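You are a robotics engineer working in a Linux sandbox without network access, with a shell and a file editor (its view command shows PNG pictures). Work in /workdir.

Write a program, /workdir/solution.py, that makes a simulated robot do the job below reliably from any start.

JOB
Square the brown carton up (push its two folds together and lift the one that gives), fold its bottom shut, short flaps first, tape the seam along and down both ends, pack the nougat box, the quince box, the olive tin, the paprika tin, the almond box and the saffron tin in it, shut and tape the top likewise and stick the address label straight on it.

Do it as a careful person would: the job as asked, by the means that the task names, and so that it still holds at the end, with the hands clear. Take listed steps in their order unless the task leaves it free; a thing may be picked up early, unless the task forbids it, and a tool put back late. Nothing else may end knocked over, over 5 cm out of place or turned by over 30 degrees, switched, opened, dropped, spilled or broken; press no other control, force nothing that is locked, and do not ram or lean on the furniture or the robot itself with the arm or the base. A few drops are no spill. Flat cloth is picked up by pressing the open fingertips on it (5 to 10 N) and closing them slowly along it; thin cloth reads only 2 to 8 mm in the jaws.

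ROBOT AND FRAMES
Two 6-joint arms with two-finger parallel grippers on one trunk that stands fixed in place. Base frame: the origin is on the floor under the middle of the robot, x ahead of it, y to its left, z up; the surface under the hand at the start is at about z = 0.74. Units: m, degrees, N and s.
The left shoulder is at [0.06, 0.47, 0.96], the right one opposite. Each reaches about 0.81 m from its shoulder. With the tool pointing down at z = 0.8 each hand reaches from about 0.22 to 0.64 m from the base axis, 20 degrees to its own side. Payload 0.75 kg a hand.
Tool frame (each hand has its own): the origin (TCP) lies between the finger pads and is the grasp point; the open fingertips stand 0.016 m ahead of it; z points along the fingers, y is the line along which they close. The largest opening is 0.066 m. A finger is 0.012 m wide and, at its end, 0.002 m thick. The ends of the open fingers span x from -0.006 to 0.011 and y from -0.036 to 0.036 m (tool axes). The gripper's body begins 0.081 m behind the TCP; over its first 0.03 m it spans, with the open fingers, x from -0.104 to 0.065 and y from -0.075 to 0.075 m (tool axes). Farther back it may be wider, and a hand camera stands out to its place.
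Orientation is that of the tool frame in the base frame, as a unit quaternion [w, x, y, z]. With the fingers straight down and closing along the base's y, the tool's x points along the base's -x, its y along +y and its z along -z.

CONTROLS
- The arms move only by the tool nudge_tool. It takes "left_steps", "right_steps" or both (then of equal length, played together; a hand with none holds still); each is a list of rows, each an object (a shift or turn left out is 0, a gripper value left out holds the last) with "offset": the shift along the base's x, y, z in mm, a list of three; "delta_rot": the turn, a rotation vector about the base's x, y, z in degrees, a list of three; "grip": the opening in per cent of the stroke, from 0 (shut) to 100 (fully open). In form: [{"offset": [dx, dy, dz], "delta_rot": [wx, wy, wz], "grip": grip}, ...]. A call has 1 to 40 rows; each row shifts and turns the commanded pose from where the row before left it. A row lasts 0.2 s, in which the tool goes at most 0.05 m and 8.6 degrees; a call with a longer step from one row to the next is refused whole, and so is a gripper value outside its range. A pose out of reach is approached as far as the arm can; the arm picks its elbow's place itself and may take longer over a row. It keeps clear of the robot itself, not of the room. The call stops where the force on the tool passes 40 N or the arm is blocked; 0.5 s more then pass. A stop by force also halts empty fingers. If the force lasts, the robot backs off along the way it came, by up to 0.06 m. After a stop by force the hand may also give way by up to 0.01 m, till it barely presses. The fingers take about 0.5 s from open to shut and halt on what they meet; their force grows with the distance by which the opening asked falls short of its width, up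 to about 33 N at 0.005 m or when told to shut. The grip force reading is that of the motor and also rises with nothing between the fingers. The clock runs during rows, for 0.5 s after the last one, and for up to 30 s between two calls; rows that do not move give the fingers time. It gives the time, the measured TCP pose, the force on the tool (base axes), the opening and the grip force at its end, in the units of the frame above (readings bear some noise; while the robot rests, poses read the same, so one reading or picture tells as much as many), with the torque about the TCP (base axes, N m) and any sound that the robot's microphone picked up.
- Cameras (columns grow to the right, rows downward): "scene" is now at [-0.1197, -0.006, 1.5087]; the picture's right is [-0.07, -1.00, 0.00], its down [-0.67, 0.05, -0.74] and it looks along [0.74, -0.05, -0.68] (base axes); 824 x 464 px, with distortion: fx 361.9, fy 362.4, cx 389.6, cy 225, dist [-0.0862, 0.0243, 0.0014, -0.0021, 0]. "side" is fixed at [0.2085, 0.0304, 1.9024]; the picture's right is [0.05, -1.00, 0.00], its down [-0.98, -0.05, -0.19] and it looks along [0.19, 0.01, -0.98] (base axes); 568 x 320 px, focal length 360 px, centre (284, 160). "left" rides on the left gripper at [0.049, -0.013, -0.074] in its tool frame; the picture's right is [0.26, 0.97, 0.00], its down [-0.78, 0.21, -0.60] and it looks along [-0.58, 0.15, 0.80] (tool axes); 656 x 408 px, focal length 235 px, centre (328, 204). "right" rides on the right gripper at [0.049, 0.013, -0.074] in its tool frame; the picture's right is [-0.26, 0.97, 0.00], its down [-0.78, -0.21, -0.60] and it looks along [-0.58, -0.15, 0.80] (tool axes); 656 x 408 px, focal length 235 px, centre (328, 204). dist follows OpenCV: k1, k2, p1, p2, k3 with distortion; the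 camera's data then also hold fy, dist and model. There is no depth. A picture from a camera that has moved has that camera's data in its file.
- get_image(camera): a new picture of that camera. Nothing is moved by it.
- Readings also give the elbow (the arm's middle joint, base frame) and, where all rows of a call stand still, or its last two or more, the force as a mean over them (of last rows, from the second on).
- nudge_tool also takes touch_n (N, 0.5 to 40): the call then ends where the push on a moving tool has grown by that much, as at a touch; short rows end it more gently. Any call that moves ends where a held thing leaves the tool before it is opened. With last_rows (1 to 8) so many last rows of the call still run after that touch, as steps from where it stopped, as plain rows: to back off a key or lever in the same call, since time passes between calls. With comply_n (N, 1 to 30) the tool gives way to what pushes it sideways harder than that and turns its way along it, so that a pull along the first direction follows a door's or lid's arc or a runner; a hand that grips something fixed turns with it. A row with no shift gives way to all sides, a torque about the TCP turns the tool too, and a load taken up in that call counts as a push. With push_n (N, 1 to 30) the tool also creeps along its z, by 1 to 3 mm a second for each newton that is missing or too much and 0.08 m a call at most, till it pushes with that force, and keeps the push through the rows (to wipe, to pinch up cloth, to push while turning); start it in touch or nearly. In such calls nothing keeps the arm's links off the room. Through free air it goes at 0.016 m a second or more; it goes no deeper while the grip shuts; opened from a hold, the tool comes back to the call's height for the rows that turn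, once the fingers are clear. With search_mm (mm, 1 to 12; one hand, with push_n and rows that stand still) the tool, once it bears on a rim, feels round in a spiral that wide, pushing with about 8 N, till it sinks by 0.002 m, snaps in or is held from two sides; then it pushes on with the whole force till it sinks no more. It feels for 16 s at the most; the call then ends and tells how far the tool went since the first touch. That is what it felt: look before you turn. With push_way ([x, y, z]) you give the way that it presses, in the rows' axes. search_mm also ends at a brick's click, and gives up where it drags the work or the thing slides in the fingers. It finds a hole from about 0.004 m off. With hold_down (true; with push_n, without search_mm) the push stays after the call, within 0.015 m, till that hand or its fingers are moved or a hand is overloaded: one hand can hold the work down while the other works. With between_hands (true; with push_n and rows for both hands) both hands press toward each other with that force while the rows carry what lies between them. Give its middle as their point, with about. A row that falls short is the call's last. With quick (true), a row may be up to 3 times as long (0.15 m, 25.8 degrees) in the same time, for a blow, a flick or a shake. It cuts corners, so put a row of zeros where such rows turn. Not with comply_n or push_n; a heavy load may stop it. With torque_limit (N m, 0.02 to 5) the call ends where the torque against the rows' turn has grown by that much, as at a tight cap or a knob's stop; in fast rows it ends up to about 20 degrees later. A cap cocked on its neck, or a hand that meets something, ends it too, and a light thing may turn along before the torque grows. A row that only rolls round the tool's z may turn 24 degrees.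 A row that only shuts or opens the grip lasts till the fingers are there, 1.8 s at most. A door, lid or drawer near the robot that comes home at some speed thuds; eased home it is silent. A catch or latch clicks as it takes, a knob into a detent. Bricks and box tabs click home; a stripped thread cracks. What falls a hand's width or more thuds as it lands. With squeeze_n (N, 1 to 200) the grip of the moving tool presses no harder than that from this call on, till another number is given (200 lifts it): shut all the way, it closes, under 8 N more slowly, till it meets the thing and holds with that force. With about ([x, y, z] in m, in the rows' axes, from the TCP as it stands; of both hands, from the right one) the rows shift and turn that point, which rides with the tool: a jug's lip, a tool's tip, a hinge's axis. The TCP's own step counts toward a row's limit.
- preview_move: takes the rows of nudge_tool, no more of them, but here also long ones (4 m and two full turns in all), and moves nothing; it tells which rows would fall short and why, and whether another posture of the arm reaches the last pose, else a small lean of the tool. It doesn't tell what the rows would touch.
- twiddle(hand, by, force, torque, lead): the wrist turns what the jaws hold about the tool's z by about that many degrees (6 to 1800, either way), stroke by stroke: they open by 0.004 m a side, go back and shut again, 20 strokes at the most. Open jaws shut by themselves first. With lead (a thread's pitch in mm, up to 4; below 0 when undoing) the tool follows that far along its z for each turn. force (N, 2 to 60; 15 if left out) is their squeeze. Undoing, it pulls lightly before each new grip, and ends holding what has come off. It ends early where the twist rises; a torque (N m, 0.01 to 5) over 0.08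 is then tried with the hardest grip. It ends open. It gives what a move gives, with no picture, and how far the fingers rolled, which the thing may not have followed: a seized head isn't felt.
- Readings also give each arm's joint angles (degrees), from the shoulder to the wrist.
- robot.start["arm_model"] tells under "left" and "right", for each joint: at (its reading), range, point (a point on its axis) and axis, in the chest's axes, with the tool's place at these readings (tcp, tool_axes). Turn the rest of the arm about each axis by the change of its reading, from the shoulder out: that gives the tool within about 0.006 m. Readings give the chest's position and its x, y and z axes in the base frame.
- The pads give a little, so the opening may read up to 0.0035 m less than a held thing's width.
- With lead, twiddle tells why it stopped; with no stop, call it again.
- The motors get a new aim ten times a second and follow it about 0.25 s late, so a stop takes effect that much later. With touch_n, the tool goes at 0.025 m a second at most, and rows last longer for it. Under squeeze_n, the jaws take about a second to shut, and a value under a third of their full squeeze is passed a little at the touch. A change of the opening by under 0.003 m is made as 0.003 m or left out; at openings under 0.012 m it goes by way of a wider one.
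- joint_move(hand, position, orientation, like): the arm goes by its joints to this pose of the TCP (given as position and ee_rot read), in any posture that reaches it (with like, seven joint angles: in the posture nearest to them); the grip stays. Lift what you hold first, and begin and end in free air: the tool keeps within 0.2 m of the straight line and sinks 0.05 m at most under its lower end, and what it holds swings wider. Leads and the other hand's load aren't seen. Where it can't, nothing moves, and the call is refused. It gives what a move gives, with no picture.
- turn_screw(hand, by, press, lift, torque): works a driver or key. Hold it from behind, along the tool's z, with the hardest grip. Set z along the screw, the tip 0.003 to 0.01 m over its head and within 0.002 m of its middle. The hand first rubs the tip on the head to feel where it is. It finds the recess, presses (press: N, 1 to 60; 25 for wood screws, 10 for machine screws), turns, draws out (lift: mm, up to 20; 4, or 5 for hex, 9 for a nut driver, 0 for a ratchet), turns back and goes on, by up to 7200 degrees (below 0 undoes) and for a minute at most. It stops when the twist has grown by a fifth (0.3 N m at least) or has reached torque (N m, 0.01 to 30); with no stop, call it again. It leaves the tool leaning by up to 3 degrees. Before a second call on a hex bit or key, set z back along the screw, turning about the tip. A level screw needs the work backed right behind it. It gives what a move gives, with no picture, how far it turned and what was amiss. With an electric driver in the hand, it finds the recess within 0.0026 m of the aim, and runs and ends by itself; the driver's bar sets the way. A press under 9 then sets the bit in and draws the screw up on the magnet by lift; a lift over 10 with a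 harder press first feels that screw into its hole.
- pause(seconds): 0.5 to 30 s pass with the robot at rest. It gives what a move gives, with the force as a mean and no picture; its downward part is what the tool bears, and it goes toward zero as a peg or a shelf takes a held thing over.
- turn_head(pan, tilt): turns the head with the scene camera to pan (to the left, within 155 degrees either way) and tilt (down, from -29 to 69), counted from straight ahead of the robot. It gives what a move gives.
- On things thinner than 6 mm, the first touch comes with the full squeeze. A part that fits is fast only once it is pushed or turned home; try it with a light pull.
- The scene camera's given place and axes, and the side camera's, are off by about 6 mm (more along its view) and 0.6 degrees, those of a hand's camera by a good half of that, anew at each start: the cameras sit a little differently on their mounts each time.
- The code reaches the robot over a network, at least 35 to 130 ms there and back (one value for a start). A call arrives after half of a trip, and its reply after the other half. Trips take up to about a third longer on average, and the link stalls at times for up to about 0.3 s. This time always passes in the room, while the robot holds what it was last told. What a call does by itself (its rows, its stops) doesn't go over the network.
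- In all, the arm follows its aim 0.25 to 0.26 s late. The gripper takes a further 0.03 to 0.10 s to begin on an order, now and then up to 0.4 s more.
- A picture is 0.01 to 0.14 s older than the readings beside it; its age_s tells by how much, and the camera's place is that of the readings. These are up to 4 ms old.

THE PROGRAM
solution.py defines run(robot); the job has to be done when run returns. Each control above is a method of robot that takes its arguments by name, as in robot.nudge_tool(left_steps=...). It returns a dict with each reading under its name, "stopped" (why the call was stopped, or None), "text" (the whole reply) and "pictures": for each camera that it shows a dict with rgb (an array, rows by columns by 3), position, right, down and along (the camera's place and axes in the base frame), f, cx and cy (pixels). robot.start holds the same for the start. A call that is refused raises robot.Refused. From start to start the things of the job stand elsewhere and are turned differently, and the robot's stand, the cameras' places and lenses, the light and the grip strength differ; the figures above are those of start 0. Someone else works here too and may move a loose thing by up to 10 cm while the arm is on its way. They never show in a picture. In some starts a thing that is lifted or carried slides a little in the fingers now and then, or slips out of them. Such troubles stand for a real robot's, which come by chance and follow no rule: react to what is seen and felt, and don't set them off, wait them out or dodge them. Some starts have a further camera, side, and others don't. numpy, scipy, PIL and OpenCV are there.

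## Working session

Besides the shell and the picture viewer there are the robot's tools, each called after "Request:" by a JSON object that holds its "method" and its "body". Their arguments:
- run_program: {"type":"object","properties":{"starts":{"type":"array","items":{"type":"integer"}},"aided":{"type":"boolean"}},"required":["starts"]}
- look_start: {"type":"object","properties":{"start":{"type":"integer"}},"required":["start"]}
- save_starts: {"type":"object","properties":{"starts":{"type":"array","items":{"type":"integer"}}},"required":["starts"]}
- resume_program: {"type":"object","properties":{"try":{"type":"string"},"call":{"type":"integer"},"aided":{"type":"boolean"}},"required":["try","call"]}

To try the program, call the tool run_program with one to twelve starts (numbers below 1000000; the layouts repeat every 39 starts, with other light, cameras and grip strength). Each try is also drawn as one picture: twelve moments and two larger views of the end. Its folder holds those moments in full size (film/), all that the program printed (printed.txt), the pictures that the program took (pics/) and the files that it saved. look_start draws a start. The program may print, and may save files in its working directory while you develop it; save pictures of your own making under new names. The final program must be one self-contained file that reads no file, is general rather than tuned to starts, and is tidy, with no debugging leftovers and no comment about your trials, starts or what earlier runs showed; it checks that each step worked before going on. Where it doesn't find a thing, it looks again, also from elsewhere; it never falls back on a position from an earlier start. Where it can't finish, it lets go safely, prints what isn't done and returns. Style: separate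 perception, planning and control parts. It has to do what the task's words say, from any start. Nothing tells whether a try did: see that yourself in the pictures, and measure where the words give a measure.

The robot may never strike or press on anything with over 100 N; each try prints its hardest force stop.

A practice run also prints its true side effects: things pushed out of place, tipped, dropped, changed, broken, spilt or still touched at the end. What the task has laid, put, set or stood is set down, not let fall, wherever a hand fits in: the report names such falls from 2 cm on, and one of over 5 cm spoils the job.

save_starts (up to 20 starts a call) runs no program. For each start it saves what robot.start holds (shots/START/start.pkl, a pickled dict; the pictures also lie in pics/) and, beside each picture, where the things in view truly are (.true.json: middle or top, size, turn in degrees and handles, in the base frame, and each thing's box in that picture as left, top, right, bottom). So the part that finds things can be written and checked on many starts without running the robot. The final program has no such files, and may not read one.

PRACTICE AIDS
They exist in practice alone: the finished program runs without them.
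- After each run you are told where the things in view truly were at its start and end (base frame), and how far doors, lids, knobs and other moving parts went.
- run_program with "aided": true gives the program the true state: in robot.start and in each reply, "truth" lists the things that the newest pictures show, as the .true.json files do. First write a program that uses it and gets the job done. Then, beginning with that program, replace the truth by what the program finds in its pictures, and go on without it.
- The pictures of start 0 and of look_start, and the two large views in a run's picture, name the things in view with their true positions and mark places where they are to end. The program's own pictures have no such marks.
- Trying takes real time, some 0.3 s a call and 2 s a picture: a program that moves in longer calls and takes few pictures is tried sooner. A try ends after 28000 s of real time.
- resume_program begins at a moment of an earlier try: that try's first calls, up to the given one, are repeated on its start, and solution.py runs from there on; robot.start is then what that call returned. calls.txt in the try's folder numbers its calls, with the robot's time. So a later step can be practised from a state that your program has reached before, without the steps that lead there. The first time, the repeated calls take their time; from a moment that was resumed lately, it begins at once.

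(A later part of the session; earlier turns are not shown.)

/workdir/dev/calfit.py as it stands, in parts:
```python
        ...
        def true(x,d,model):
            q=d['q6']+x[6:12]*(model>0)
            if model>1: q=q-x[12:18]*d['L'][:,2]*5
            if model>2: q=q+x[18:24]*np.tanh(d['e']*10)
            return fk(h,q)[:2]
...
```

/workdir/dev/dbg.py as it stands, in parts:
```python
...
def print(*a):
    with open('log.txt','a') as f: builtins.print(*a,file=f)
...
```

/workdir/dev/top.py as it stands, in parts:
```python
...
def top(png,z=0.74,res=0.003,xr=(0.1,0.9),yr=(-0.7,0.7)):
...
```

```bash
cd /workdir && cat > dev/lay.py <<'E'
import json,glob
def lay(s):
    T={}
    for f in glob.glob(f'/workdir/shots/{s}/pics/*.true.json'):
        for t in json.load(open(f))['things']: T[t['name']]=t
    return T
if __name__=='__main__':
  for s in range(39):
    T=lay(s); f=lambda n:('%3d,%4d,%4d'%(T[n]['centre'][0]*1000,T[n]['centre'][1]*1000,T[n]['yaw']) if n in T else ' '*13)
    print('%2d C'%s,f('brown carton'),'G',f('green tape gun'),'L',f('address label'),'B',f('goods board'))
E
python3 dev/lay.py; cat dev/top.py | head -30; cat dev/vis0.py
```

```text
 0 C 407,  92, -74 G               L 487,-440, -65 B 562, 417, 109
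 1 C 471,  47,-118 G               L 423,-495,-110 B 474, 349, -73
 2 C 413,  15, -89 G               L 346,-504, -83 B 341, 291, 178
 3 C 348, -19,-118 G               L 330,-521, -75 B 471, 341, -76
 4 C 457, -43, -86 G               L 416,-535,-108 B 450, 266,-157
 5 C 439,  16,-106 G               L 380,-476, -87 B              
 6 C               G               L 464,-512, -72 B 460, 295, -77
 7 C 456,  44, -87 G               L 480,-471, -98 B 569, 309, -96
 8 C 377,  39,  -9 G               L 476,-562, -81 B 394, 333,  95
 9 C 437,  85, -92 G               L 417,-437, -74 B 600, 390,-180
10 C               G               L 488,-485,-115 B 491, 309,-171
11 C 439,  79, -80 G               L 473,-434, -95 B 453, 323, -96
12 C 462,  34,-123 G               L 450,-517, -68 B              
13 C 432, -13, -77 G               L 498,-527,-108 B 523, 292,  88
14 C 460,  67, -98 G               L 517,-440,-121 B 492, 401, -28
15 C 383, 170, -70 G               L 452,-326,-112 B 527, 509, -95
16 C 449, 137,-103 G 412,-212,   1 L 395,-370,-122 B              
17 C 406,  68, -90 G               L 437,-415, -90 B 513, 430,  79
18 C 469, -25,-111 G               L 479,-486,-103 B              
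19 C 456,  76, -95 G               L 514,-417,-103 B 601, 426,-144
20 C 400, 159, -77 G               L 421,-459, -69 B              
21 C 433,  27, -82 G               L 419,-497, -66 B 516, 356, 168
22 C               G 424,-265,   0 L 437,-415, -90 B 487, 425,  47
23 C 396,  54,-116 G               L 487,-420, -86 B              
24 C 459,  18,-105 G               L 520,-506, -77 B 568, 384, 107
25 C 436,  80, -72 G               L 406,-440,-113 B 429, 376, 177
26 C 415, -15,-118 G               L 451,-516,-111 B              
27 C 450,  71,-116 G               L 504,-504, -96 B 508, 387,-128
28 C 454,   6, -97 G               L 519,-492, -79 B 460, 317,-131
29 C               G               L 448,-465, -58 B 526, 440,-105
30 C 424,  42, -87 G               L 529,-506, -99 B 520, 394, 100
31 C 349,  50, -96 G               L 436,-511, -53 B 428, 330,-114
32 C 479,  63,-112 G               L 469,-522, -60 B              
33 C 389,  30, -66 G               L 430,-508, -92 B 399, 309, -74
34 C 412,  83, -61 G               L 463,-442, -64 B 567, 396, 111
35 C 365, 212, -77 G 426,-142, -13 L 431,-337,-123 B 404, 510,   4
36 C 437, -27, -87 G               L 453,-550, -75 B 475, 265, -57
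37 C 403,  84,-102 G               L 474,-427,-101 B 553, 421,  10
38 C 346, 183, -64 G               L 402,-480, -56 B              
import numpy as np, json, cv2, sys
sys.path.insert(0,'/workdir/dev')
from camfit import proj
from PIL import Image
def top(png,z=0.74,res=0.003,xr=(0.1,0.9),yr=(-0.7,0.7)):
    c=json.load(open(png[:-4]+'.json')); im=np.array(Image.open(png).convert('RGB'))
    xs=np.arange(xr[1],xr[0],-res); ys=np.arange(yr[1],yr[0],-res)
    P=np.stack(np.meshgrid(xs,ys,indexing='ij'),-1).reshape(-1,2); P=np.c_[P,np.full(len(P),z)]
    u=proj(c,P).reshape(len(xs),len(ys),2).astype(np.float32)
    o=cv2.remap(im,u[...,0]-.5,u[...,1]-.5,cv2.INTER_LINEAR)
    for x in np.arange(0.2,0.9,0.1):
        for y in np.arange(-0.6,0.7,0.1): cv2.circle(o,(int((yr[1]-y)/res),int((xr[1]-x)/res)),2 if abs(y)<1e-6 or abs(x-0.4)<1e-6 else 1,(255,0,255),-1)
    return o
if __name__=='__main__':
    for k in range(2):
        ims=[top(f'/workdir/shots/{s}/pics/000_side.png',res=0.0032) for s in range(20*k,min(39,20*k+20))]
        for i,im in enumerate(ims): cv2.putText(im,str(20*k+i),(5,20),0,0.7,(255,255,0),2)
        while len(ims)<20: ims.append(ims[0]*0)
        Image.fromarray(np.vstack([np.hstack(ims[i:i+4]) for i in range(0,20,4)])).save(f'/workdir/tmp/m{k}.png')
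import numpy as np, cv2, itertools
from scipy.ndimage import map_coordinates
SG=np.array(list(itertools.product([-1,1],repeat=3)),float)
EDGES=[(a,i,j) for a in range(3) for i in (-1,1) for j in (-1,1)]
def project(P,R,p,f,c=(328,204)):
    X=(P-p)@R; return X[...,:2]/np.maximum(X[...,2:],0.01)*f+c
def hidden(P,eye,boxes,eps=4e-4):
    """rays eye->P that hit any box (anywhere along the ray)"""
    out=np.zeros(len(P),bool)
    for c,A,h in boxes:
        o=(eye-c)@A; d=(P-eye)@A; d=np.where(np.abs(d)<1e-9,1e-9,d); hh=np.maximum(h-eps,1e-5)
        t1,t2=(-hh-o)/d,(hh-o)/d; out|=np.minimum(t1,t2).max(1)<np.maximum(t1,t2).min(1)
    return out
def outline(boxes,eye,step=0.006):
    P,T,N=[],[],[]
    for c,A,h in boxes:
        o=(eye-c)@A
        for a,i,j in EDGES:
            b,d=(a+1)%3,(a+2)%3
            if (i*o[b]>h[b])==(j*o[d]>h[d]): continue
            n=int(2*h[a]/step)
            if n<1: continue
            s=(np.arange(n)+.5)/n*2-1; m=c+A[:,b]*i*h[b]+A[:,d]*j*h[d]
            nn=np.cross(A[:,a],m-eye); nn/=np.linalg.norm(nn); nn*=np.sign(nn@(m-c))
            P.append(m+s[:,None]*A[:,a]*h[a]); T.append(np.tile(A[:,a],(n,1))); N.append(np.tile(nn,(n,1)))
    P,T,N=map(np.concatenate,(P,T,N)); k=~hidden(P+N*0.002,eye,boxes,0)
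    return P[k],T[k],N[k]
def find_edges(score,valid,uv,n,W):
    s=np.arange(-W-4,W+5); g=uv[:,None]+n[:,None]*s[None,:,None]; co=[g[...,1],g[...,0]]
    V=map_coordinates(score,co,order=1,mode='nearest'); ok=map_coordinates(valid,co,order=1,cval=0)>0.99
    k=np.array([1,1,1,.7,0,-.7,-1,-1,-1])/3.7
    sw=np.lib.stride_tricks.sliding_window_view
    D=sw(V,9,1)@k*sw(ok,9,1).all(-1); i=(D*(1-0.3*np.abs(s[4:-4])/W)).argmax(1); r=np.arange(len(uv))
    w=sw(V,9,1)[r,i]; hi,lo=w[:,:2].mean(1),w[:,-2:].mean(1)
    off=np.clip((w[:,2:-2]-lo[:,None])/np.maximum(hi-lo,1e-3)[:,None],0,1).sum(1)-2.5
    return uv+n*(s[4:-4][i]+off)[:,None],D[r,i]
```

```bash
cd /workdir && python3 - <<'E'
import sys; sys.path.insert(0,'dev')
from top import *
ims=[]
for s in (0,3,4,8,13,15,16,20,35,36,38,2):
    im=top(f'shots/{s}/pics/000_side.png',res=0.0033,xr=(.12,.82),yr=(-.65,.65))
    px=lambda p:(int((.65-p[1])/.0033),int((.82-p[0])/.0033))
    t=np.array([np.cos(np.radians(212)),np.sin(np.radians(212))]); l=np.array([t[1],-t[0]]); c=np.array([.385,-.02])
    cv2.polylines(im,[np.array([px(c+a*.108*t+b*.073*l) for a,b in ((1,1),(1,-1),(-1,-1),(-1,1))])],True,(255,0,0),1)
    cv2.putText(im,str(s),(5,20),0,0.7,(255,255,0),2); ims.append(im)
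Image.fromarray(np.vstack([np.hstack(ims[i:i+4]) for i in range(0,12,4)])).save('tmp/a.png')
E
```

```text
(no output)
```

View /workdir/tmp/a.png

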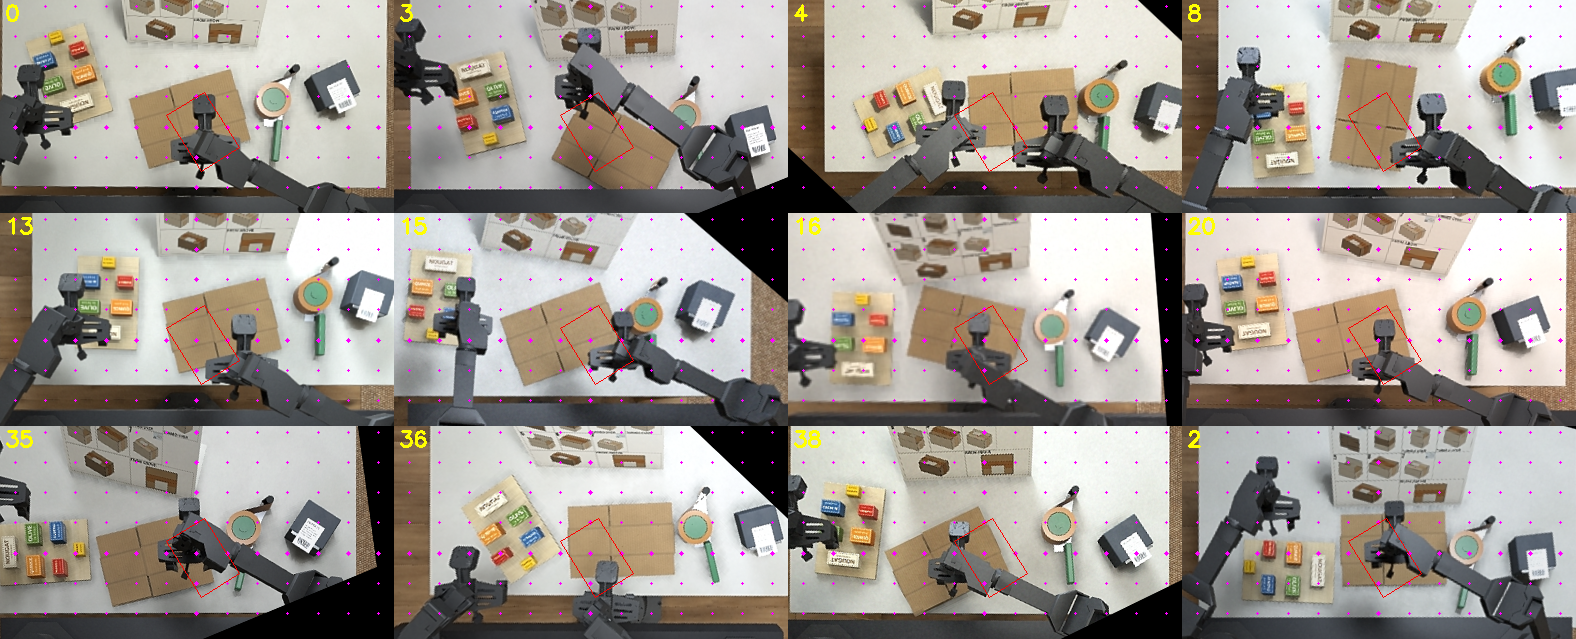

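```bash
cd /workdir && ls && ls runs | tail -5 && wc -l src/* dev/*.py tmp/steps.py && cat src/a_base.py
```

```text
__pycache__
dev
pics
runs
shots
solution.py
src
start0
tmp
049_start17
050_start17
051_start17
052_start17
053_start17
  213 src/a_base.py
  210 src/d_ctrl.py
   13 dev/ana.py
   59 dev/calfit.py
   27 dev/camfit.py
   12 dev/crop.py
   94 dev/dbg.py
   36 dev/kin.py
   10 dev/lay.py
   35 dev/lib0.py
   85 dev/lib1.py
   43 dev/mock.py
   13 dev/mont.py
   19 dev/top.py
   36 dev/vis0.py
   93 tmp/steps.py
  998 total
"""Squares a flat carton up, shuts and tapes it, packs it, and labels it, with two soft arms."""
import itertools

import cv2
import numpy as np
from scipy.ndimage import map_coordinates
from scipy.optimize import least_squares
from scipy.spatial.transform import Rotation

# ======================================================================================
# Geometry and the arms' kinematics (metres and degrees)
# ======================================================================================

X, Y, Z = np.eye(3)
HANDS = ("left", "right")


class Failure(Exception):
    """A step cannot be done."""


def vec(*values):
    return np.array(values, float)


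def norm(v):
    return float(np.linalg.norm(v))


def unit(v):
    return np.asarray(v, float) / max(norm(v), 1e-12)


def cross(a, b):
    return vec(a[1] * b[2] - a[2] * b[1], a[2] * b[0] - a[0] * b[2], a[0] * b[1] - a[1] * b[0])


def cosd(a):
    return np.cos(np.radians(a))


def sind(a):
    return np.sin(np.radians(a))


def atan2d(y, x):
    return np.degrees(np.arctan2(y, x))


def wrap(a, period=360.0):
    return (a + period / 2) % period - period / 2


def heading(yaw):
    return vec(cosd(yaw), sind(yaw), 0)


def rot_x(a):
    c, s = cosd(a), sind(a)
    return np.array([[1, 0, 0], [0, c, -s], [0, s, c]])


def rot_y(a):
    c, s = cosd(a), sind(a)
    return np.array([[c, 0, s], [0, 1, 0], [-s, 0, c]])


def rot_z(a):
    c, s = cosd(a), sind(a)
    return np.array([[c, -s, 0], [s, c, 0], [0, 0, 1]])


def from_rotvec(w):
    return Rotation.from_rotvec(np.radians(w)).as_matrix()


def to_rotvec(R):
    return np.degrees(Rotation.from_matrix(R).as_rotvec())


def rot(axis, angle):
    return from_rotvec(unit(axis) * angle)


def frame(z, y=None, x=None):
    """Axes with this z, and with y or x as near as can be to the one given."""
    z = unit(z)
    if y is not None:
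        y = unit(y - z * (y @ z))
        return np.column_stack([cross(y, z), y, z])
    x = unit(x - z * (x @ z))
    return np.column_stack([x, cross(z, x), z])


class Pose:
    """A place p and axes R."""

    def __init__(self, p, R):
        self.p, self.R = np.asarray(p, float), R

    def __matmul__(self, other):
        if isinstance(other, Pose):
            return Pose(self.p + self.R @ other.p, self.R @ other.R)
        return np.asarray(other, float) @ self.R.T + self.p

    def __add__(self, shift):
        return Pose(self.p + shift, self.R)

    def __sub__(self, shift):
        return Pose(self.p - shift, self.R)

    def inverse(self):
        return Pose(-self.R.T @ self.p, self.R.T)

    def turned(self, R, about):
        return Pose(about + R @ (self.p - about), R @ self.R)

    def gap(self, other):
        return norm(other.p - self.p), norm(to_rotvec(other.R @ self.R.T))

    def towards(self, other, part):
        turn = from_rotvec(to_rotvec(other.R @ self.R.T) * part)
        return Pose(self.p + (other.p - self.p) * part, turn @ self.R)


UPPER_ARM, FOREARM, HAND_LENGTH, ELBOW_SKEW = 0.3058, 0.300, 0.1997, 11.28
SHOULDER = {"left": vec(0.06, 0.47, 0.96), "right": vec(0.06, -0.47, 0.96)}
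MIRROR = {"left": -1, "right": 1}
JOINT_RANGE = np.array([[-175, 175], [-104, 70], [2, 178], [-175, 175], [-105, 126], [-175, 175]], float)
WRIST_TO_TOOL = np.array([[0, 0, 1], [0, 1, 0], [-1, 0, 0]], float)
TIP = 0.016
DOWN = frame(-Z, y=Y)


def arm_chain(hand, q):
    """The tool's pose, the elbow, the wrist and the six joint axes."""
    m = MIRROR[hand]
    R1 = rot_z(m * q[0])
    R2 = R1 @ rot_y(q[1] + ELBOW_SKEW - 90)
    R3 = R2 @ rot_y(q[2] - ELBOW_SKEW)
    R4 = R3 @ rot_x(m * q[3])
    R6 = R4 @ rot_y(q[4]) @ rot_x(m * q[5])
    elbow = SHOULDER[hand] + R2[:, 0] * UPPER_ARM
    wrist = elbow + R3[:, 0] * FOREARM
    axes = np.array([m * Z, R1[:, 1], R1[:, 1], m * R3[:, 0], R4[:, 1], m * R6[:, 0]])
    return Pose(wrist + R6[:, 0] * HAND_LENGTH, R6 @ WRIST_TO_TOOL), elbow, wrist, axes


def forward(hand, q):
    return arm_chain(hand, q)[0]


def inverse(hand, pose, near=None):
    """Joint angles for a pose (elbow up), continuing from `near`; None out of reach."""
    m = MIRROR[hand]
    d = pose.p - pose.R[:, 2] * HAND_LENGTH - SHOULDER[hand]
    span = norm(d)
    if not 0.1 < span < UPPER_ARM + FOREARM - 1e-4:
        return None
    swing = atan2d(d[1], d[0])
    bend = np.degrees(np.arccos((span ** 2 - UPPER_ARM ** 2 - FOREARM ** 2) / (2 * UPPER_ARM * FOREARM)))
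    rise = atan2d(d[2], np.hypot(d[0], d[1])) + atan2d(FOREARM * sind(bend), UPPER_ARM + FOREARM * cosd(bend))
    M = (rot_z(swing) @ rot_y(bend - rise)).T @ pose.R @ WRIST_TO_TOOL.T
    q = vec(m * swing, 90 - rise - ELBOW_SKEW, bend + ELBOW_SKEW, m * atan2d(M[1, 0], -M[2, 0]),
            np.degrees(np.arccos(np.clip(M[0, 0], -1, 1))), m * atan2d(M[0, 1], M[0, 2]))
    if near is None:
        return q
    flipped = q * vec(1, 1, 1, 1, -1, 1) + vec(0, 0, 0, 180, 0, 180)
    return min((near + wrap(c - near) for c in (q, flipped)), key=lambda c: norm(c - near))


def flip(q):
    """The wrist's other posture for the same pose."""
    return wrap(q * vec(1, 1, 1, 1, -1, 1) + vec(0, 0, 0, 180, 0, 180))


def joint_path(hand, start, end):
    """Even steps by the joints. The wrist passes through straight with nothing else turning."""
    stops = [start, end]
    if start[4] * end[4] < 0:
        middle = start + (end - start) * np.clip(start[4] / (start[4] - end[4]), 0.3, 0.7)
        stops[1:1] = [np.r_[middle[:4], np.sign(start[4]) * bend, middle[5]] for bend in (9, -9)]
    path = []
    for a, b in zip(stops, stops[1:]):
        marks = [forward(hand, a + (b - a) * k / 4) for k in range(5)]
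        longest = max(max(np.array(m.gap(n)) / (0.036, 6.5)) for m, n in zip(marks, marks[1:]))
        count = int(np.ceil(max(4 * longest, np.abs(b - a).max() / 9, 1e-6)))
        path += [a + (b - a) * (k + 1) / count for k in range(count)]
    return path


def joint_margin(q):
    if q is None:
        return -99.0
    return float(np.minimum(q - JOINT_RANGE[:, 0], JOINT_RANGE[:, 1] - q).min())


def at_tips(point, R, ahead=TIP):
    """The tool's pose that has the middle between the fingertips at this point."""
    return Pose(point - R[:, 2] * ahead, R)



HAND_HULL = np.array([(x, y, z) for x in (-0.104, 0.065) for y in (-0.075, 0.075) for z in (-0.081, -0.111)]
                     + [(x, y, z) for x in (-0.03, 0.03) for y in (-0.03, 0.03) for z in (-0.16, -0.23)]
                     + [(0, y, TIP) for y in (-0.036, 0.036)])
PLATFORM_FRONT, PLATFORM_TOP = 0.185, 0.83


def platform_clearance(pose):
    """How far the hand keeps from the platform that the arms stand on."""
    hull = pose @ HAND_HULL
    return float(np.maximum(hull[:, 0] - PLATFORM_FRONT, hull[:, 2] - PLATFORM_TOP).min())
```

```bash
cd /workdir && cat src/d_ctrl.py && cat dev/dbg.py && cat dev/mk.sh dev/p.sh
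```

```text
# ======================================================================================
# Control: soft arms with friction, aimed so that they come to rest where wanted
# ======================================================================================

FRICTION_BAND = vec(0.27, 0.28, 0.33, 0.17, 0.17, 0.39)
COMPLIANCE = vec(0.8, 0.26, 0.27, 1.0, 0.45, 3.0)  # degrees per N m
ROWS_PER_CALL = 40
NO_PUSH = np.zeros(6)


def wrench(force, lever=(0, 0, 0)):
    """A force that the tool exerts at this offset from the TCP, with its torque."""
    return np.r_[force, cross(lever, force)]


class Arm:
    """What is known of one arm: its readings, their zero errors, and what it was last told."""

    def __init__(self, hand, reply):
        self.hand = hand
        self.zero = np.zeros(6)
        self.read(reply)
        self.resync()

    def read(self, reply):
        h = self.hand
        w, x, y, z = reply[h + "_ee_rot"]
        told = Pose(reply[h + "_position"], Rotation.from_quat([x, y, z, w]).as_matrix())
        coarse = np.delete(np.array(reply[h + "_joint angles"], float), 2)
        fine = inverse(h, told, coarse)
        self.q = fine if fine is not None and np.abs(fine - coarse).max() < 0.15 else coarse
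        self.force = np.array(reply[h + "_ft_force"], float)
        self.torque = np.array(reply[h + "_ft_torque"], float)
        self.opening = reply[h + "_gripper_width"]

    def resync(self):
        """Takes the arm's present place for the one that is wanted."""
        self.wanted = self.q.copy()
        self.way = np.zeros(6)
        self.aim = self.q - self.sag(self.q)
        self.push, self.extra = NO_PUSH, np.zeros(6)
        self.doubt = 1.0

    @property
    def pose(self):
        return forward(self.hand, self.q + self.zero)

    @property
    def goal(self):
        return forward(self.hand, self.wanted + self.zero)

    @property
    def shortfall(self):
        return self.goal.p - self.pose.p

    def sag(self, q):
        """How far the arm's weight bends each joint."""
        tool, elbow, wrist, axes = arm_chain(self.hand, q)
        middle = wrist + 0.1 * tool.R[:, 2]
        shoulder = SHOULDER[self.hand]

        def lever(joint, origin, point):
            return cross(axes[joint], point - origin)[2]

        return -vec(0, 1.9 * lever(1, shoulder, elbow) + 1.7 * lever(1, shoulder, middle),
                    2.0 * lever(2, elbow, middle), 5.3 * lever(3, wrist, middle), 3.0 * lever(4, wrist, middle), 0)

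    def give(self, q, push):
        """How far each joint yields while the tool exerts this force and torque."""
        tool, elbow, wrist, axes = arm_chain(self.hand, q)
        origins = (SHOULDER[self.hand], SHOULDER[self.hand], elbow, wrist, wrist, wrist)
        return COMPLIANCE * [axis @ (cross(tool.p - o, push[:3]) + push[3:]) for axis, o in zip(axes, origins)]

    def joints_along(self, poses):
        path, q = [], self.wanted + self.zero
        for pose in poses:
            q = inverse(self.hand, pose, q)
            if joint_margin(q) < -2:
                raise Failure(f"the {self.hand} arm does not reach {pose.p.round(3)}")
            path.append(q - self.zero)
        return path

    def row_to(self, q):
        """The row that brings the joints to q, ahead of them by their friction, sag and load."""
        sag = self.sag(q)
        self.way = np.clip(self.way + (q - self.wanted) / 0.1, -1, 1)
        aim = q - sag + self.way * (FRICTION_BAND + 0.45 * np.abs(sag)) + self.give(q, self.push) + self.extra
        aim = np.clip(aim, JOINT_RANGE[:, 0] - 1, JOINT_RANGE[:, 1] + 1)
        old, new = forward(self.hand, self.aim), forward(self.hand, aim)
        self.wanted, self.aim = q, aim
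        return {"offset": ((new.p - old.p) * 1000).tolist(), "delta_rot": to_rotvec(new.R @ old.R.T).tolist()}

    def learn(self, gain):
        """In free air, what is left between wanted and read tells where the aim truly is."""
        self.aim = self.aim + max(gain, self.doubt) * np.clip(self.q - self.wanted, -3, 3)
        self.doubt *= 0.5


class Body:
    """Moves both arms through true poses."""

    def __init__(self, robot):
        self.robot = robot
        self.arms = {h: Arm(h, robot.start) for h in HANDS}
        self.left, self.right = self.arms["left"], self.arms["right"]
        self.reply = robot.start

    def take(self, reply):
        self.reply = reply
        for arm in self.arms.values():
            arm.read(reply)
        return reply

    def send(self, rows, **options):
        """Plays rows; False if a force or an obstacle stopped them."""
        count = len(next(iter(rows.values())))
        for first in range(0, count, ROWS_PER_CALL):
            steps = {h + "_steps": r[first:first + ROWS_PER_CALL] for h, r in rows.items()}
            reply = self.take(self.robot.nudge_tool(**steps, **options))
            if reply["stopped"] or any("out of reach" in key for key in reply):
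                for h in rows:
                    self.arms[h].resync()
                return False
        return True

    def move(self, paths, push=None, step=0.032, turn=6.0, **options):
        """paths: for each hand a pose or a list of poses, passed in step with the other hand's.

        push: for each hand what the tool is to exert there (likewise one or a list); else it stays.
        """
        def listed(item):
            return item if isinstance(item, list) else [item]

        stops = {h: listed(p) for h, p in paths.items()}
        pushes = {h: [np.r_[f, 0, 0, 0][:6] for f in listed((push or {}).get(h, self.arms[h].push))] for h in paths}
        last = {h: (self.arms[h].goal, self.arms[h].push) for h in paths}
        poses, loads = {h: [] for h in paths}, {h: [] for h in paths}
        for i in range(max(map(len, [*stops.values(), *pushes.values()]))):
            ahead = {h: (stops[h][min(i, len(stops[h]) - 1)], pushes[h][min(i, len(pushes[h]) - 1)]) for h in paths}
            gaps = np.array([(*last[h][0].gap(ahead[h][0]), norm(ahead[h][1] - last[h][1])) for h in paths])
            count = max(1, int(np.ceil((gaps / (step, turn, 4.0)).max() - 1e-6)))
            for h, part in itertools.product(paths, np.arange(1, count + 1) / count):
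                poses[h].append(last[h][0].towards(ahead[h][0], part))
                loads[h].append(last[h][1] + (ahead[h][1] - last[h][1]) * part)
            last = ahead
        return self.play({h: self.arms[h].joints_along(poses[h]) for h in paths}, loads, **options)

    def play(self, joints, loads=None, grip=None, free=True, rest=0, **options):
        """free: the move ends in free air, so that what contact added to the aim is dropped."""
        rows = {h: [] for h in joints}
        for h, path in joints.items():
            arm = self.arms[h]
            for i, q in enumerate(path):
                arm.push = loads[h][i] if loads else arm.push
                arm.extra = arm.extra * (1 - free / min(3 - min(i, 2), len(path) - i))
                rows[h].append(arm.row_to(q))
            rows[h] += [{} for _ in range(rest)]
        rows = within_limits(rows)
        for h, opening in (grip or {}).items():
            rows[h][0]["grip"] = float(np.clip(opening / 0.066 * 100, 0, 100))
        done = self.send(rows, **options)
        if done and free:
            for h in joints:
                self.arms[h].learn(0.35)
        return done

    def insist(self, *hands, gain=1.0, limit=2.0):
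        """Against something springy: leads the aim further by what the joints still lack."""
        for h in hands:
            arm = self.arms[h]
            arm.extra = arm.extra + gain * np.clip(arm.wanted - arm.q, -limit, limit)
        return self.play({h: [self.arms[h].wanted] for h in hands}, free=False)

    def travel(self, targets, **options):
        """Goes by the joints to these true joint angles."""
        paths = {h: joint_path(h, self.arms[h].wanted, q - self.arms[h].zero) for h, q in targets.items()}
        count = max(map(len, paths.values()))
        return self.play({h: path + path[-1:] * (count - len(path)) for h, path in paths.items()}, **options)

    def settle(self, *hands, tolerance=0.0012, tries=3):
        """Takes out what friction has left of the last move."""
        for _ in range(tries):
            rows = {}
            for h in hands:
                arm = self.arms[h]
                if norm(arm.shortfall) > tolerance:
                    miss = arm.wanted - arm.q
                    arm.way = np.where(np.abs(miss) > 0.08, np.sign(miss), arm.way)
                    rows[h] = [arm.row_to(arm.wanted)]
            if not rows or not self.send(within_limits(rows)):
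                return
            for h in rows:
                self.arms[h].learn(0.7)

    def grip(self, hand, opening, **options):
        self.send({hand: [{"grip": float(np.clip(opening / 0.066 * 100, 0, 100))}]}, **options)
        return self.arms[hand].opening


def within_limits(rows):
    """Splits rows that are longer than the robot allows."""
    out = {h: [] for h in rows}
    for together in zip(*rows.values()):
        size = max(max(norm(r.get("offset", 0)) / 49, norm(r.get("delta_rot", 0)) / 8.4) for r in together)
        parts = max(1, int(np.ceil(size)))
        for h, row in zip(rows, together):
            out[h] += [{key: [x / parts for x in value] for key, value in row.items()} for _ in range(parts)]
    return out


import builtins, pickle, time
np.set_printoptions(precision=1, suppress=True, linewidth=200)
def print(*a):
    with open('log.txt','a') as f: builtins.print(*a,file=f)
ZERO17={'left':vec(0.5,-0.12,0.23,-0.62,-0.96,1.46),'right':vec(-1.44,-0.19,-0.09,2.77,0.99,-0.55)}
def mm(v): return (np.asarray(v)*1000).round().astype(int).tolist()
class Dev(Body):
    def __init__(s,robot,zero=ZERO17):
        if "left_position" not in robot.start: robot.start=robot.pause(seconds=.5)
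        super().__init__(robot); s.T={}; s.up(robot.start)
        for h in HANDS: s.arms[h].zero=zero[h].copy()
        s.saved={}; s.mem={}
        import glob
        if robot.start["time_s"]>0:
            for f in sorted(glob.glob('/workdir/runs/*/state.pkl'))[::-1]:
                hit=[v for t,v in pickle.load(open(f,'rb')).items() if all(np.abs(v[0][h]['q']-s.arms[h].q).max()<1 for h in HANDS) and -2<robot.start["time_s"]-t<40]
                if hit:
                    for h in HANDS: s.arms[h].__dict__.update(hit[-1][0][h])
                    s.mem=hit[-1][1]; break
            else: print('no saved state')
    def keep(s,ret=None):
        import copy
        s.saved[s.reply['time_s']]=copy.deepcopy(({h:a.__dict__ for h,a in s.arms.items()},s.mem)); pickle.dump(s.saved,open('state.pkl','wb')); return ret
    def play(s,*a,**k): return s.keep(super().play(*a,**k))
    def settle(s,*a,**k): return s.keep(super().settle(*a,**k))
    def grip(s,*a,**k): return s.keep(super().grip(*a,**k))
    def up(s,r):
        for t in r.get('truth') or []: s.T[t['name']]=t
        return r
    def pic(s,*cams): return [s.up(s.robot.get_image(camera=c))['pictures'][c] for c in cams]
    def go(s,left=None,right=None,say=False,**kw):
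        P={h:p for h,p in (('left',left),('right',right)) if p is not None}; ok=s.move(P,**kw)
        if say or not ok: s.say(*P)
        return ok
    def say(s,*hs):
        print('t%d'%s.reply['time_s'],*[f"{h[0]}:{mm(s.arms[h].pose.p)} sh{mm(s.arms[h].shortfall)} F{s.arms[h].force.round().astype(int).tolist()} w{s.arms[h].opening*1000:.1f}" for h in hs],(s.reply['stopped'] or '')[:90],*[k[:25] for k in s.reply if 'reach' in k],s.reply.get('sound') or '')
    def state(s,*cams):
        s.T={}; s.pic(*(cams or ('side',))); c=s.T.get('brown carton')
        print('   C',c and (mm(c['centre']),c['yaw'],c['tilt']),' '.join(sorted(''.join(w[0] for w in n[13:].split())+':%d'%t['now'] for n,t in s.T.items() if 'now' in t and (t['now'] or 'wall' in n))))
def cf(b):
    c=b.T['brown carton']; C=np.array(c['centre']); C[2]=0.74; u=heading(c['yaw']); return C,u,cross(Z,u)
KP=[]
def kplog(b,*hs):
    for h in hs:
        a=b.arms[h]; KP.append((h,a.q.copy(),a.aim.copy(),a.wanted.copy(),a.force.copy(),a.torque.copy()))
    pickle.dump(KP,open('kp.pkl','wb'))
CAMR={h:np.array([[.26*s,.97,0],[-.78,.21*s,-.6],[-.58,.15*s,.8]]).T for h,s in (('left',1),('right',-1))}
def look_at(b,h,target,eye):
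    """tool pose with the camera at eye, target in the upper middle of the picture; best roll for the joints"""
    best=None; d=unit(target-eye); s=1 if h=='left' else -1; q0=b.arms[h].q
    a=unit(CAMR[h]@vec(0,-0.35,1))
    for roll in range(0,360,15):
        R=frame(d,x=heading(roll)+Z*0.01)@frame(a,x=X).T; P=Pose(eye-R@vec(.049,-.013*s,-.074),R); q=inverse(h,P)
        if joint_margin(q)>3 and q[4]>15 and (P@vec(0,0,.016))[2]>0.80 and (P@vec(-.104,0,-.09))[2]>0.84:
            c=abs(q[3])+0.5*abs(q[5])
            if best is None or c<best[0]: best=(c,P)
def jgo(b,h,P,fl=False,**k):
    q=inverse(h,P); ok=b.travel({h:flip(q) if fl else q},**k)
    if not ok: print('!! jgo',b.arms[h].q,q,[k for k in b.reply if 'reach' in k],b.reply['stopped'])
    return ok
SHOTS=[]
def shot(b,h):
    p=b.pic(h)[0]; SHOTS.append((h,b.arms[h].q.copy(),p)); pickle.dump(SHOTS,open('shots.pkl','wb')); return p
def gunpose(p,phi,t=-X):
    n=-t*cosd(phi)-Z*sind(phi); up=-t*sind(phi)+Z*cosd(phi); return Pose(p,np.c_[n,up,cross(n,up)])
def gsay(b,GR,*cams):
    b.T.pop('green tape gun',None); b.pic(*(cams or ('scene',))); g=b.T.get('green tape gun'); G=b.right.pose@GR.inverse()
    print('   gun',g and (mm(g['centre']),g['yaw'],g['tilt'],[mm(x) for x in g.get('handles',[])],mm(g['foot_top_z'])),'expect',mm(G@vec(-.14,.052,0)),mm(G@vec(-.233,.0355,0)),'M',(b.right.torque*100).round(),[k for k in b.T if 'tape' in k and 'gun' not in k])
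def home(b):
    low={h:b.arms[h].goal+Z*0.1 for h in HANDS if b.arms[h].pose.p[2]<0.9}
    if low: b.move(low)
    b.go(Pose([.33,.35,1.0],DOWN),Pose([.33,-.3,1.0],DOWN))
def both(h,P):
    q=inverse(h,P)
    return None if q is None else [c.round().astype(int).tolist() for c in (q,wrap(q*vec(1,1,1,1,-1,1)+vec(0,0,0,180,0,180)))]
def panels(th,fl):
    """centres of the carton's parts in the frame of the front wall (origin under its middle)"""
    e=vec(cosd(th),0,sind(th)); n=vec(-sind(th),0,cosd(th)); A=vec(-.105,0,.0035); B=vec(.105,0,.0035)
    W={'front':((A+B)/2-Z*.002,Z,.049),'back':((A+B)/2+e*.14+Z*.002,-Z,.049),'left':(A+e*.07+n*.002,-n,.045),'right':(B+e*.07-n*.002,n,.045)}; o={}
    for k,(c,inw,h) in W.items():
        o['brown carton' if k=='front' else f'brown carton {k} wall']=c
        for s,nm in ((-1,'bottom'),(1,'top')):
            nm=f'brown carton {k} {nm} flap'; a=fl.get(nm,0); o[nm]=c+s*Y*h+.035*(s*Y*cosd(a)+inw*sind(a))
    return o
def truth_carton(b,K0=None):
    b.T={}; b.pic('side','scene'); T=b.T; fl={n:t['now'] for n,t in T.items() if 'flap' in n}
    ths=[t['now'] if 'back' not in n else 180-t['now'] for n,t in T.items() if n.endswith('wall')]; P=panels(ths[0] if ths else 90,fl)
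    ns=[n for n in P if n in T]; A=np.array([P[n] for n in ns]); Bq=np.array([T[n]['centre'] for n in ns])
    if len(ns)<3: print('!! few',ns); return K0,ths[0] if ths else 90,fl
    R=Rotation.align_vectors(Bq-Bq.mean(0),A-A.mean(0))[0].as_matrix(); K=Pose(Bq.mean(0)-R@A.mean(0),R); th=ths[0] if ths else 90
    print('   K mid',mm(K@(vec(0,0,.0035)+.07*vec(cosd(th),0,sind(th)))),'u',round(atan2d(R[1,0],R[0,0])),'v',R[:,1].round(2).tolist(),'th',th,' '.join(''.join(w[0] for w in n[13:-5].split())+':%d'%a for n,a in sorted(fl.items()) if abs(a)>.9),'err',mm(np.abs(K@A-Bq).max()),len(ns))
    return K,th,fl
#!/bin/bash
cd /workdir; cat src/*.py dev/dbg.py "$@" > solution.py; python3 -m py_compile solution.py
#!/bin/bash
cd /workdir; d=$(ls -d runs/* | tail -1); echo $d; cut -c1-${1:-190} $d/log.txt | head -${2:-80}; ls $d/pics | grep png | tr '\n' ' '
```

```bash
cd /workdir && cat tmp/steps.py
```

```text
def corner_at(point,R): return Pose(point-R@vec(-.006,0,TIP),R)
def diamond(B,u,th,sl,lead,tl,tr,inset=0.):
    """both tools on the two folds; B the lower right hinge"""
    v=cross(Z,u); e=u*cosd(th-sl)+Z*sind(th-sl); A=B+.21*(-u*cosd(sl)+Z*sind(sl)); D=B+.14*e; d=unit(D-A)
    n=u*sind(th-sl)-Z*cosd(th-sl)
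    return (corner_at(A-u*.003+Z*.002+d*lead+inset*.3*e,frame(-Z*cosd(tl)+u*sind(tl),y=v)),corner_at(D+u*.003-d*lead-inset*e,frame(-Z*cosd(tr)-u*sind(tr),y=-v)))
def shape(th):
    s=np.clip((th-45)/75,0,2); return s*24,17+min(70,45*np.clip((th-30)/80,0,2)),20+25*np.clip((th-30)/60,0,1)
def squeeze_path(B,u,ths,leads,inset=0.):
    P=[diamond(B+u*.05*(1-cosd(th)),u,th,shape(th)[0],ld,*shape(th)[1:],inset) for th,ld in zip(ths,leads)]
    return [p[0] for p in P],[p[1] for p in P]
def pop_open(b,C,u):
    v=cross(Z,u)
    RL=frame(-Z*cosd(17)+u*sind(17),y=v); RR=frame(-Z*cosd(20)-u*sind(20),y=-v)
    L=at_tips(C-u*0.118+Z*0.0035,RL); R=at_tips(C+u*0.260+Z*0.0075,RR)
    b.go(L+Z*0.08,R+Z*0.08,grip={'right':0.066,'left':.066}); b.go([L+Z*0.02,L+Z*0.003],[R+Z*0.02,R+Z*0.003]); b.go(L,R); b.settle('right','left')
    b.go([L+u*0.010,L+u*0.022],[R-u*0.010,R-u*0.026+Z*.003],step=0.005,free=False,say=True)
    d0=norm(b.left.pose.p-b.right.pose.p); print('corners',mm((b.left.pose@vec(-.006,0,TIP)-C)@np.c_[u,v,Z]),mm((b.right.pose@vec(-.006,0,TIP)-C)@np.c_[u,v,Z]))
    for i in range(3,9):
        b.go(L+u*(0.022+.002*i),R-u*(0.026+.003*i)+Z*(.003+.01*i),step=0.005,free=False); d=norm(b.left.pose.p-b.right.pose.p)
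        if d0-d>.005: break
    b.say(*HANDS)

def stand_path(K,th,mid,yaw,gam=30,sx=1,bend=20,at=.02):
    e=vec(cosd(th),0,sind(th)); hinge=vec(at,-.049,.0055+.14*e[2]); cen=vec(0,0,.0035)+.07*e
    def rel(a):
        d=vec(0,cosd(a),-sind(a)); return Pose(hinge-d*.052,frame(d*cosd(gam)-X*sind(gam),x=X*sx))
    out=[]
    for s in np.linspace(0,1,13):
        y0=atan2d(K.R[1,0],K.R[0,0]); R=rot_z(y0+wrap(yaw-y0)*s*s)@rot_x(-90*s)
        c=(K@cen)*(1-s)+mid*s; Ks=Pose(c-R@cen,R); Ks.p[2]+=.74+.004*sind(180*s)-(Ks@vec(0,.119,0))[2]
        out.append(Ks@rel(max(0,bend-90*s*.8)))
    return out

def touch(point,n,R):
    """fingertip ends against the face with outward normal n"""
    a=n@R[:,0]; return Pose(point-R@vec(.0025,0,TIP)+n*.0085*abs(a),R)
def box(K,th=90):
    """middle of the walls on the table, unit vectors along and across"""
    m=K@(vec(0,0,.0035)+.07*vec(cosd(th),0,sind(th))); u=unit(K.R[:,0]*vec(1,1,0)); return m,u,cross(Z,u)
def flap_path(hinge,inw,angs,rs,tilts,camin=True):
    out=[]
    for a,r,t in zip(angs,rs,tilts):
        d=Z*cosd(a)+inw*sind(a); n=Z*sind(a)-inw*cosd(a)
        out.append(touch(hinge+d*r+n*.0015,n,frame(-Z*cosd(t)+inw*sind(t),x=inw if camin else -inw)))
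    return out

def within_reach(hand,point,z,span=.575):
    """z leant away from the shoulder until the wrist is within reach"""
    away=unit((point-SHOULDER[hand])*vec(1,1,0)); z=unit(z)
    for _ in range(60):
        if norm(point-z*(HAND_LENGTH+TIP)-SHOULDER[hand])<span: break
        z=unit(z+away*.02)
    return z
def fold_path(hand,hinge,inw,angs,tilt=(35,12),side=0,r=.052,tq=.3,x=None):
    own=unit(cross(Z,inw)); own*=np.sign(own@(SHOULDER[hand]-hinge)); P=[];F=[]
    for a in angs:
        d=Z*cosd(a)+inw*sind(a); n=Z*sind(a)-inw*cosd(a); t=np.interp(a,(0,100),tilt); p=hinge+d*r+n*.0015
        z=within_reach(hand,p,-Z*cosd(t)+inw*sind(t)-own*np.tan(np.radians(side)))
        R=frame(z,x=inw if x is None else x); P.append(Pose(p-R@vec(.0025,0,TIP)+n*(.0085*abs(n@R[:,0])+.002*abs(n@R[:,1])),R)); F.append(wrench(-n*np.interp(a,(0,45),(0,tq))/r,z*TIP))
    return P,F
def pair(L,R): return dict(left=L[0],right=R[0],push={'left':L[1],'right':R[1]})
def solve(hand,poses,flipped=False):
    q=inverse(hand,poses[0])
    if q is None: return -99,None
    q=q0=flip(q) if flipped else q; margin=99
    for P in poses:
        q=inverse(hand,P,q)
        if q is None: return -99,None
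        margin=min(margin,joint_margin(q),abs(q[4])-10,q[2]-25,platform_clearance(P)*1000)
    return margin,q0
def choose(b,hand,options,flips=(False,)):
    R=[(min(mg,15)-.01*np.abs(q-b.arms[hand].q).max(),i,q,mg) for i,P in enumerate(options) for f in flips for mg,q in [solve(hand,P,f)] if q is not None]
    if not R: raise Failure('no way')
    s,i,q,mg=max(R,key=lambda r:r[0]); print('choose',hand,i,q.round(),round(mg)); return options[i],q
def rolled(P,a=180): return [Pose(p.p,p.R@rot_z(a)) for p in P]
GR=Pose(vec(-.178,.0355,-.004),rot_y(-42)@DOWN)
def seam(b):
    K,th,fl=truth_carton(b); m,u,w=box(K,th); t=-u*np.sign(u[0]); return m+Z*.0505,t,cross(t,Z)
def hold_pose(top,t,left,s=.06,off=0.,skew=30,lean=40):
    d=left*cosd(skew)+t*sind(skew); R=frame(-Z*cosd(lean)-d*sind(lean),x=-Z)
    return Pose(top+t*s+left*off-R@vec(.011,0,TIP),R)
def take_gun(b):
    G=Pose(vec(.424,-.265,.769),rot_z(0))@Pose(vec(.14,-.052,0),np.eye(3)); P=G@GR; back=-P.R[:,2]
    jgo(b,'right',P+back*0.06+Z*.1,True); b.go(right=[P+back*0.06,P+back*0.03],grip={'right':0.036}); b.go(right=P); b.settle('right'); print(b.grip('right',0))
    b.go(right=P+Z*0.2,step=0.02,free=False,say=True)
def gun_move(b,stops,t,**k):
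    """stops: (roller's centre, force it exerts, phi)"""
    G=[gunpose(p,phi,t) for p,f,phi in stops]; P=[g@GR for g in G]
    F=[wrench(Z*2.8,g@vec(-.12,.052,0)-p.p)+wrench(s[1],g.p-p.p) for g,p,s in zip(G,P,stops)]
    ok=b.go(right=P,push={'right':F},**{'step':.008,'free':False,**k}); a=b.right; r=(a.pose@GR.inverse()).p
    print('t%d roller'%b.reply['time_s'],mm(r),'sh',mm(G[-1].p-r),'F',a.force.round().astype(int).tolist(),'M',(a.torque*100).round().astype(int).tolist(),'w%.1f'%(a.opening*1000),'Lsh',mm(b.left.shortfall),b.reply.get('sound') or ''); return ok
```

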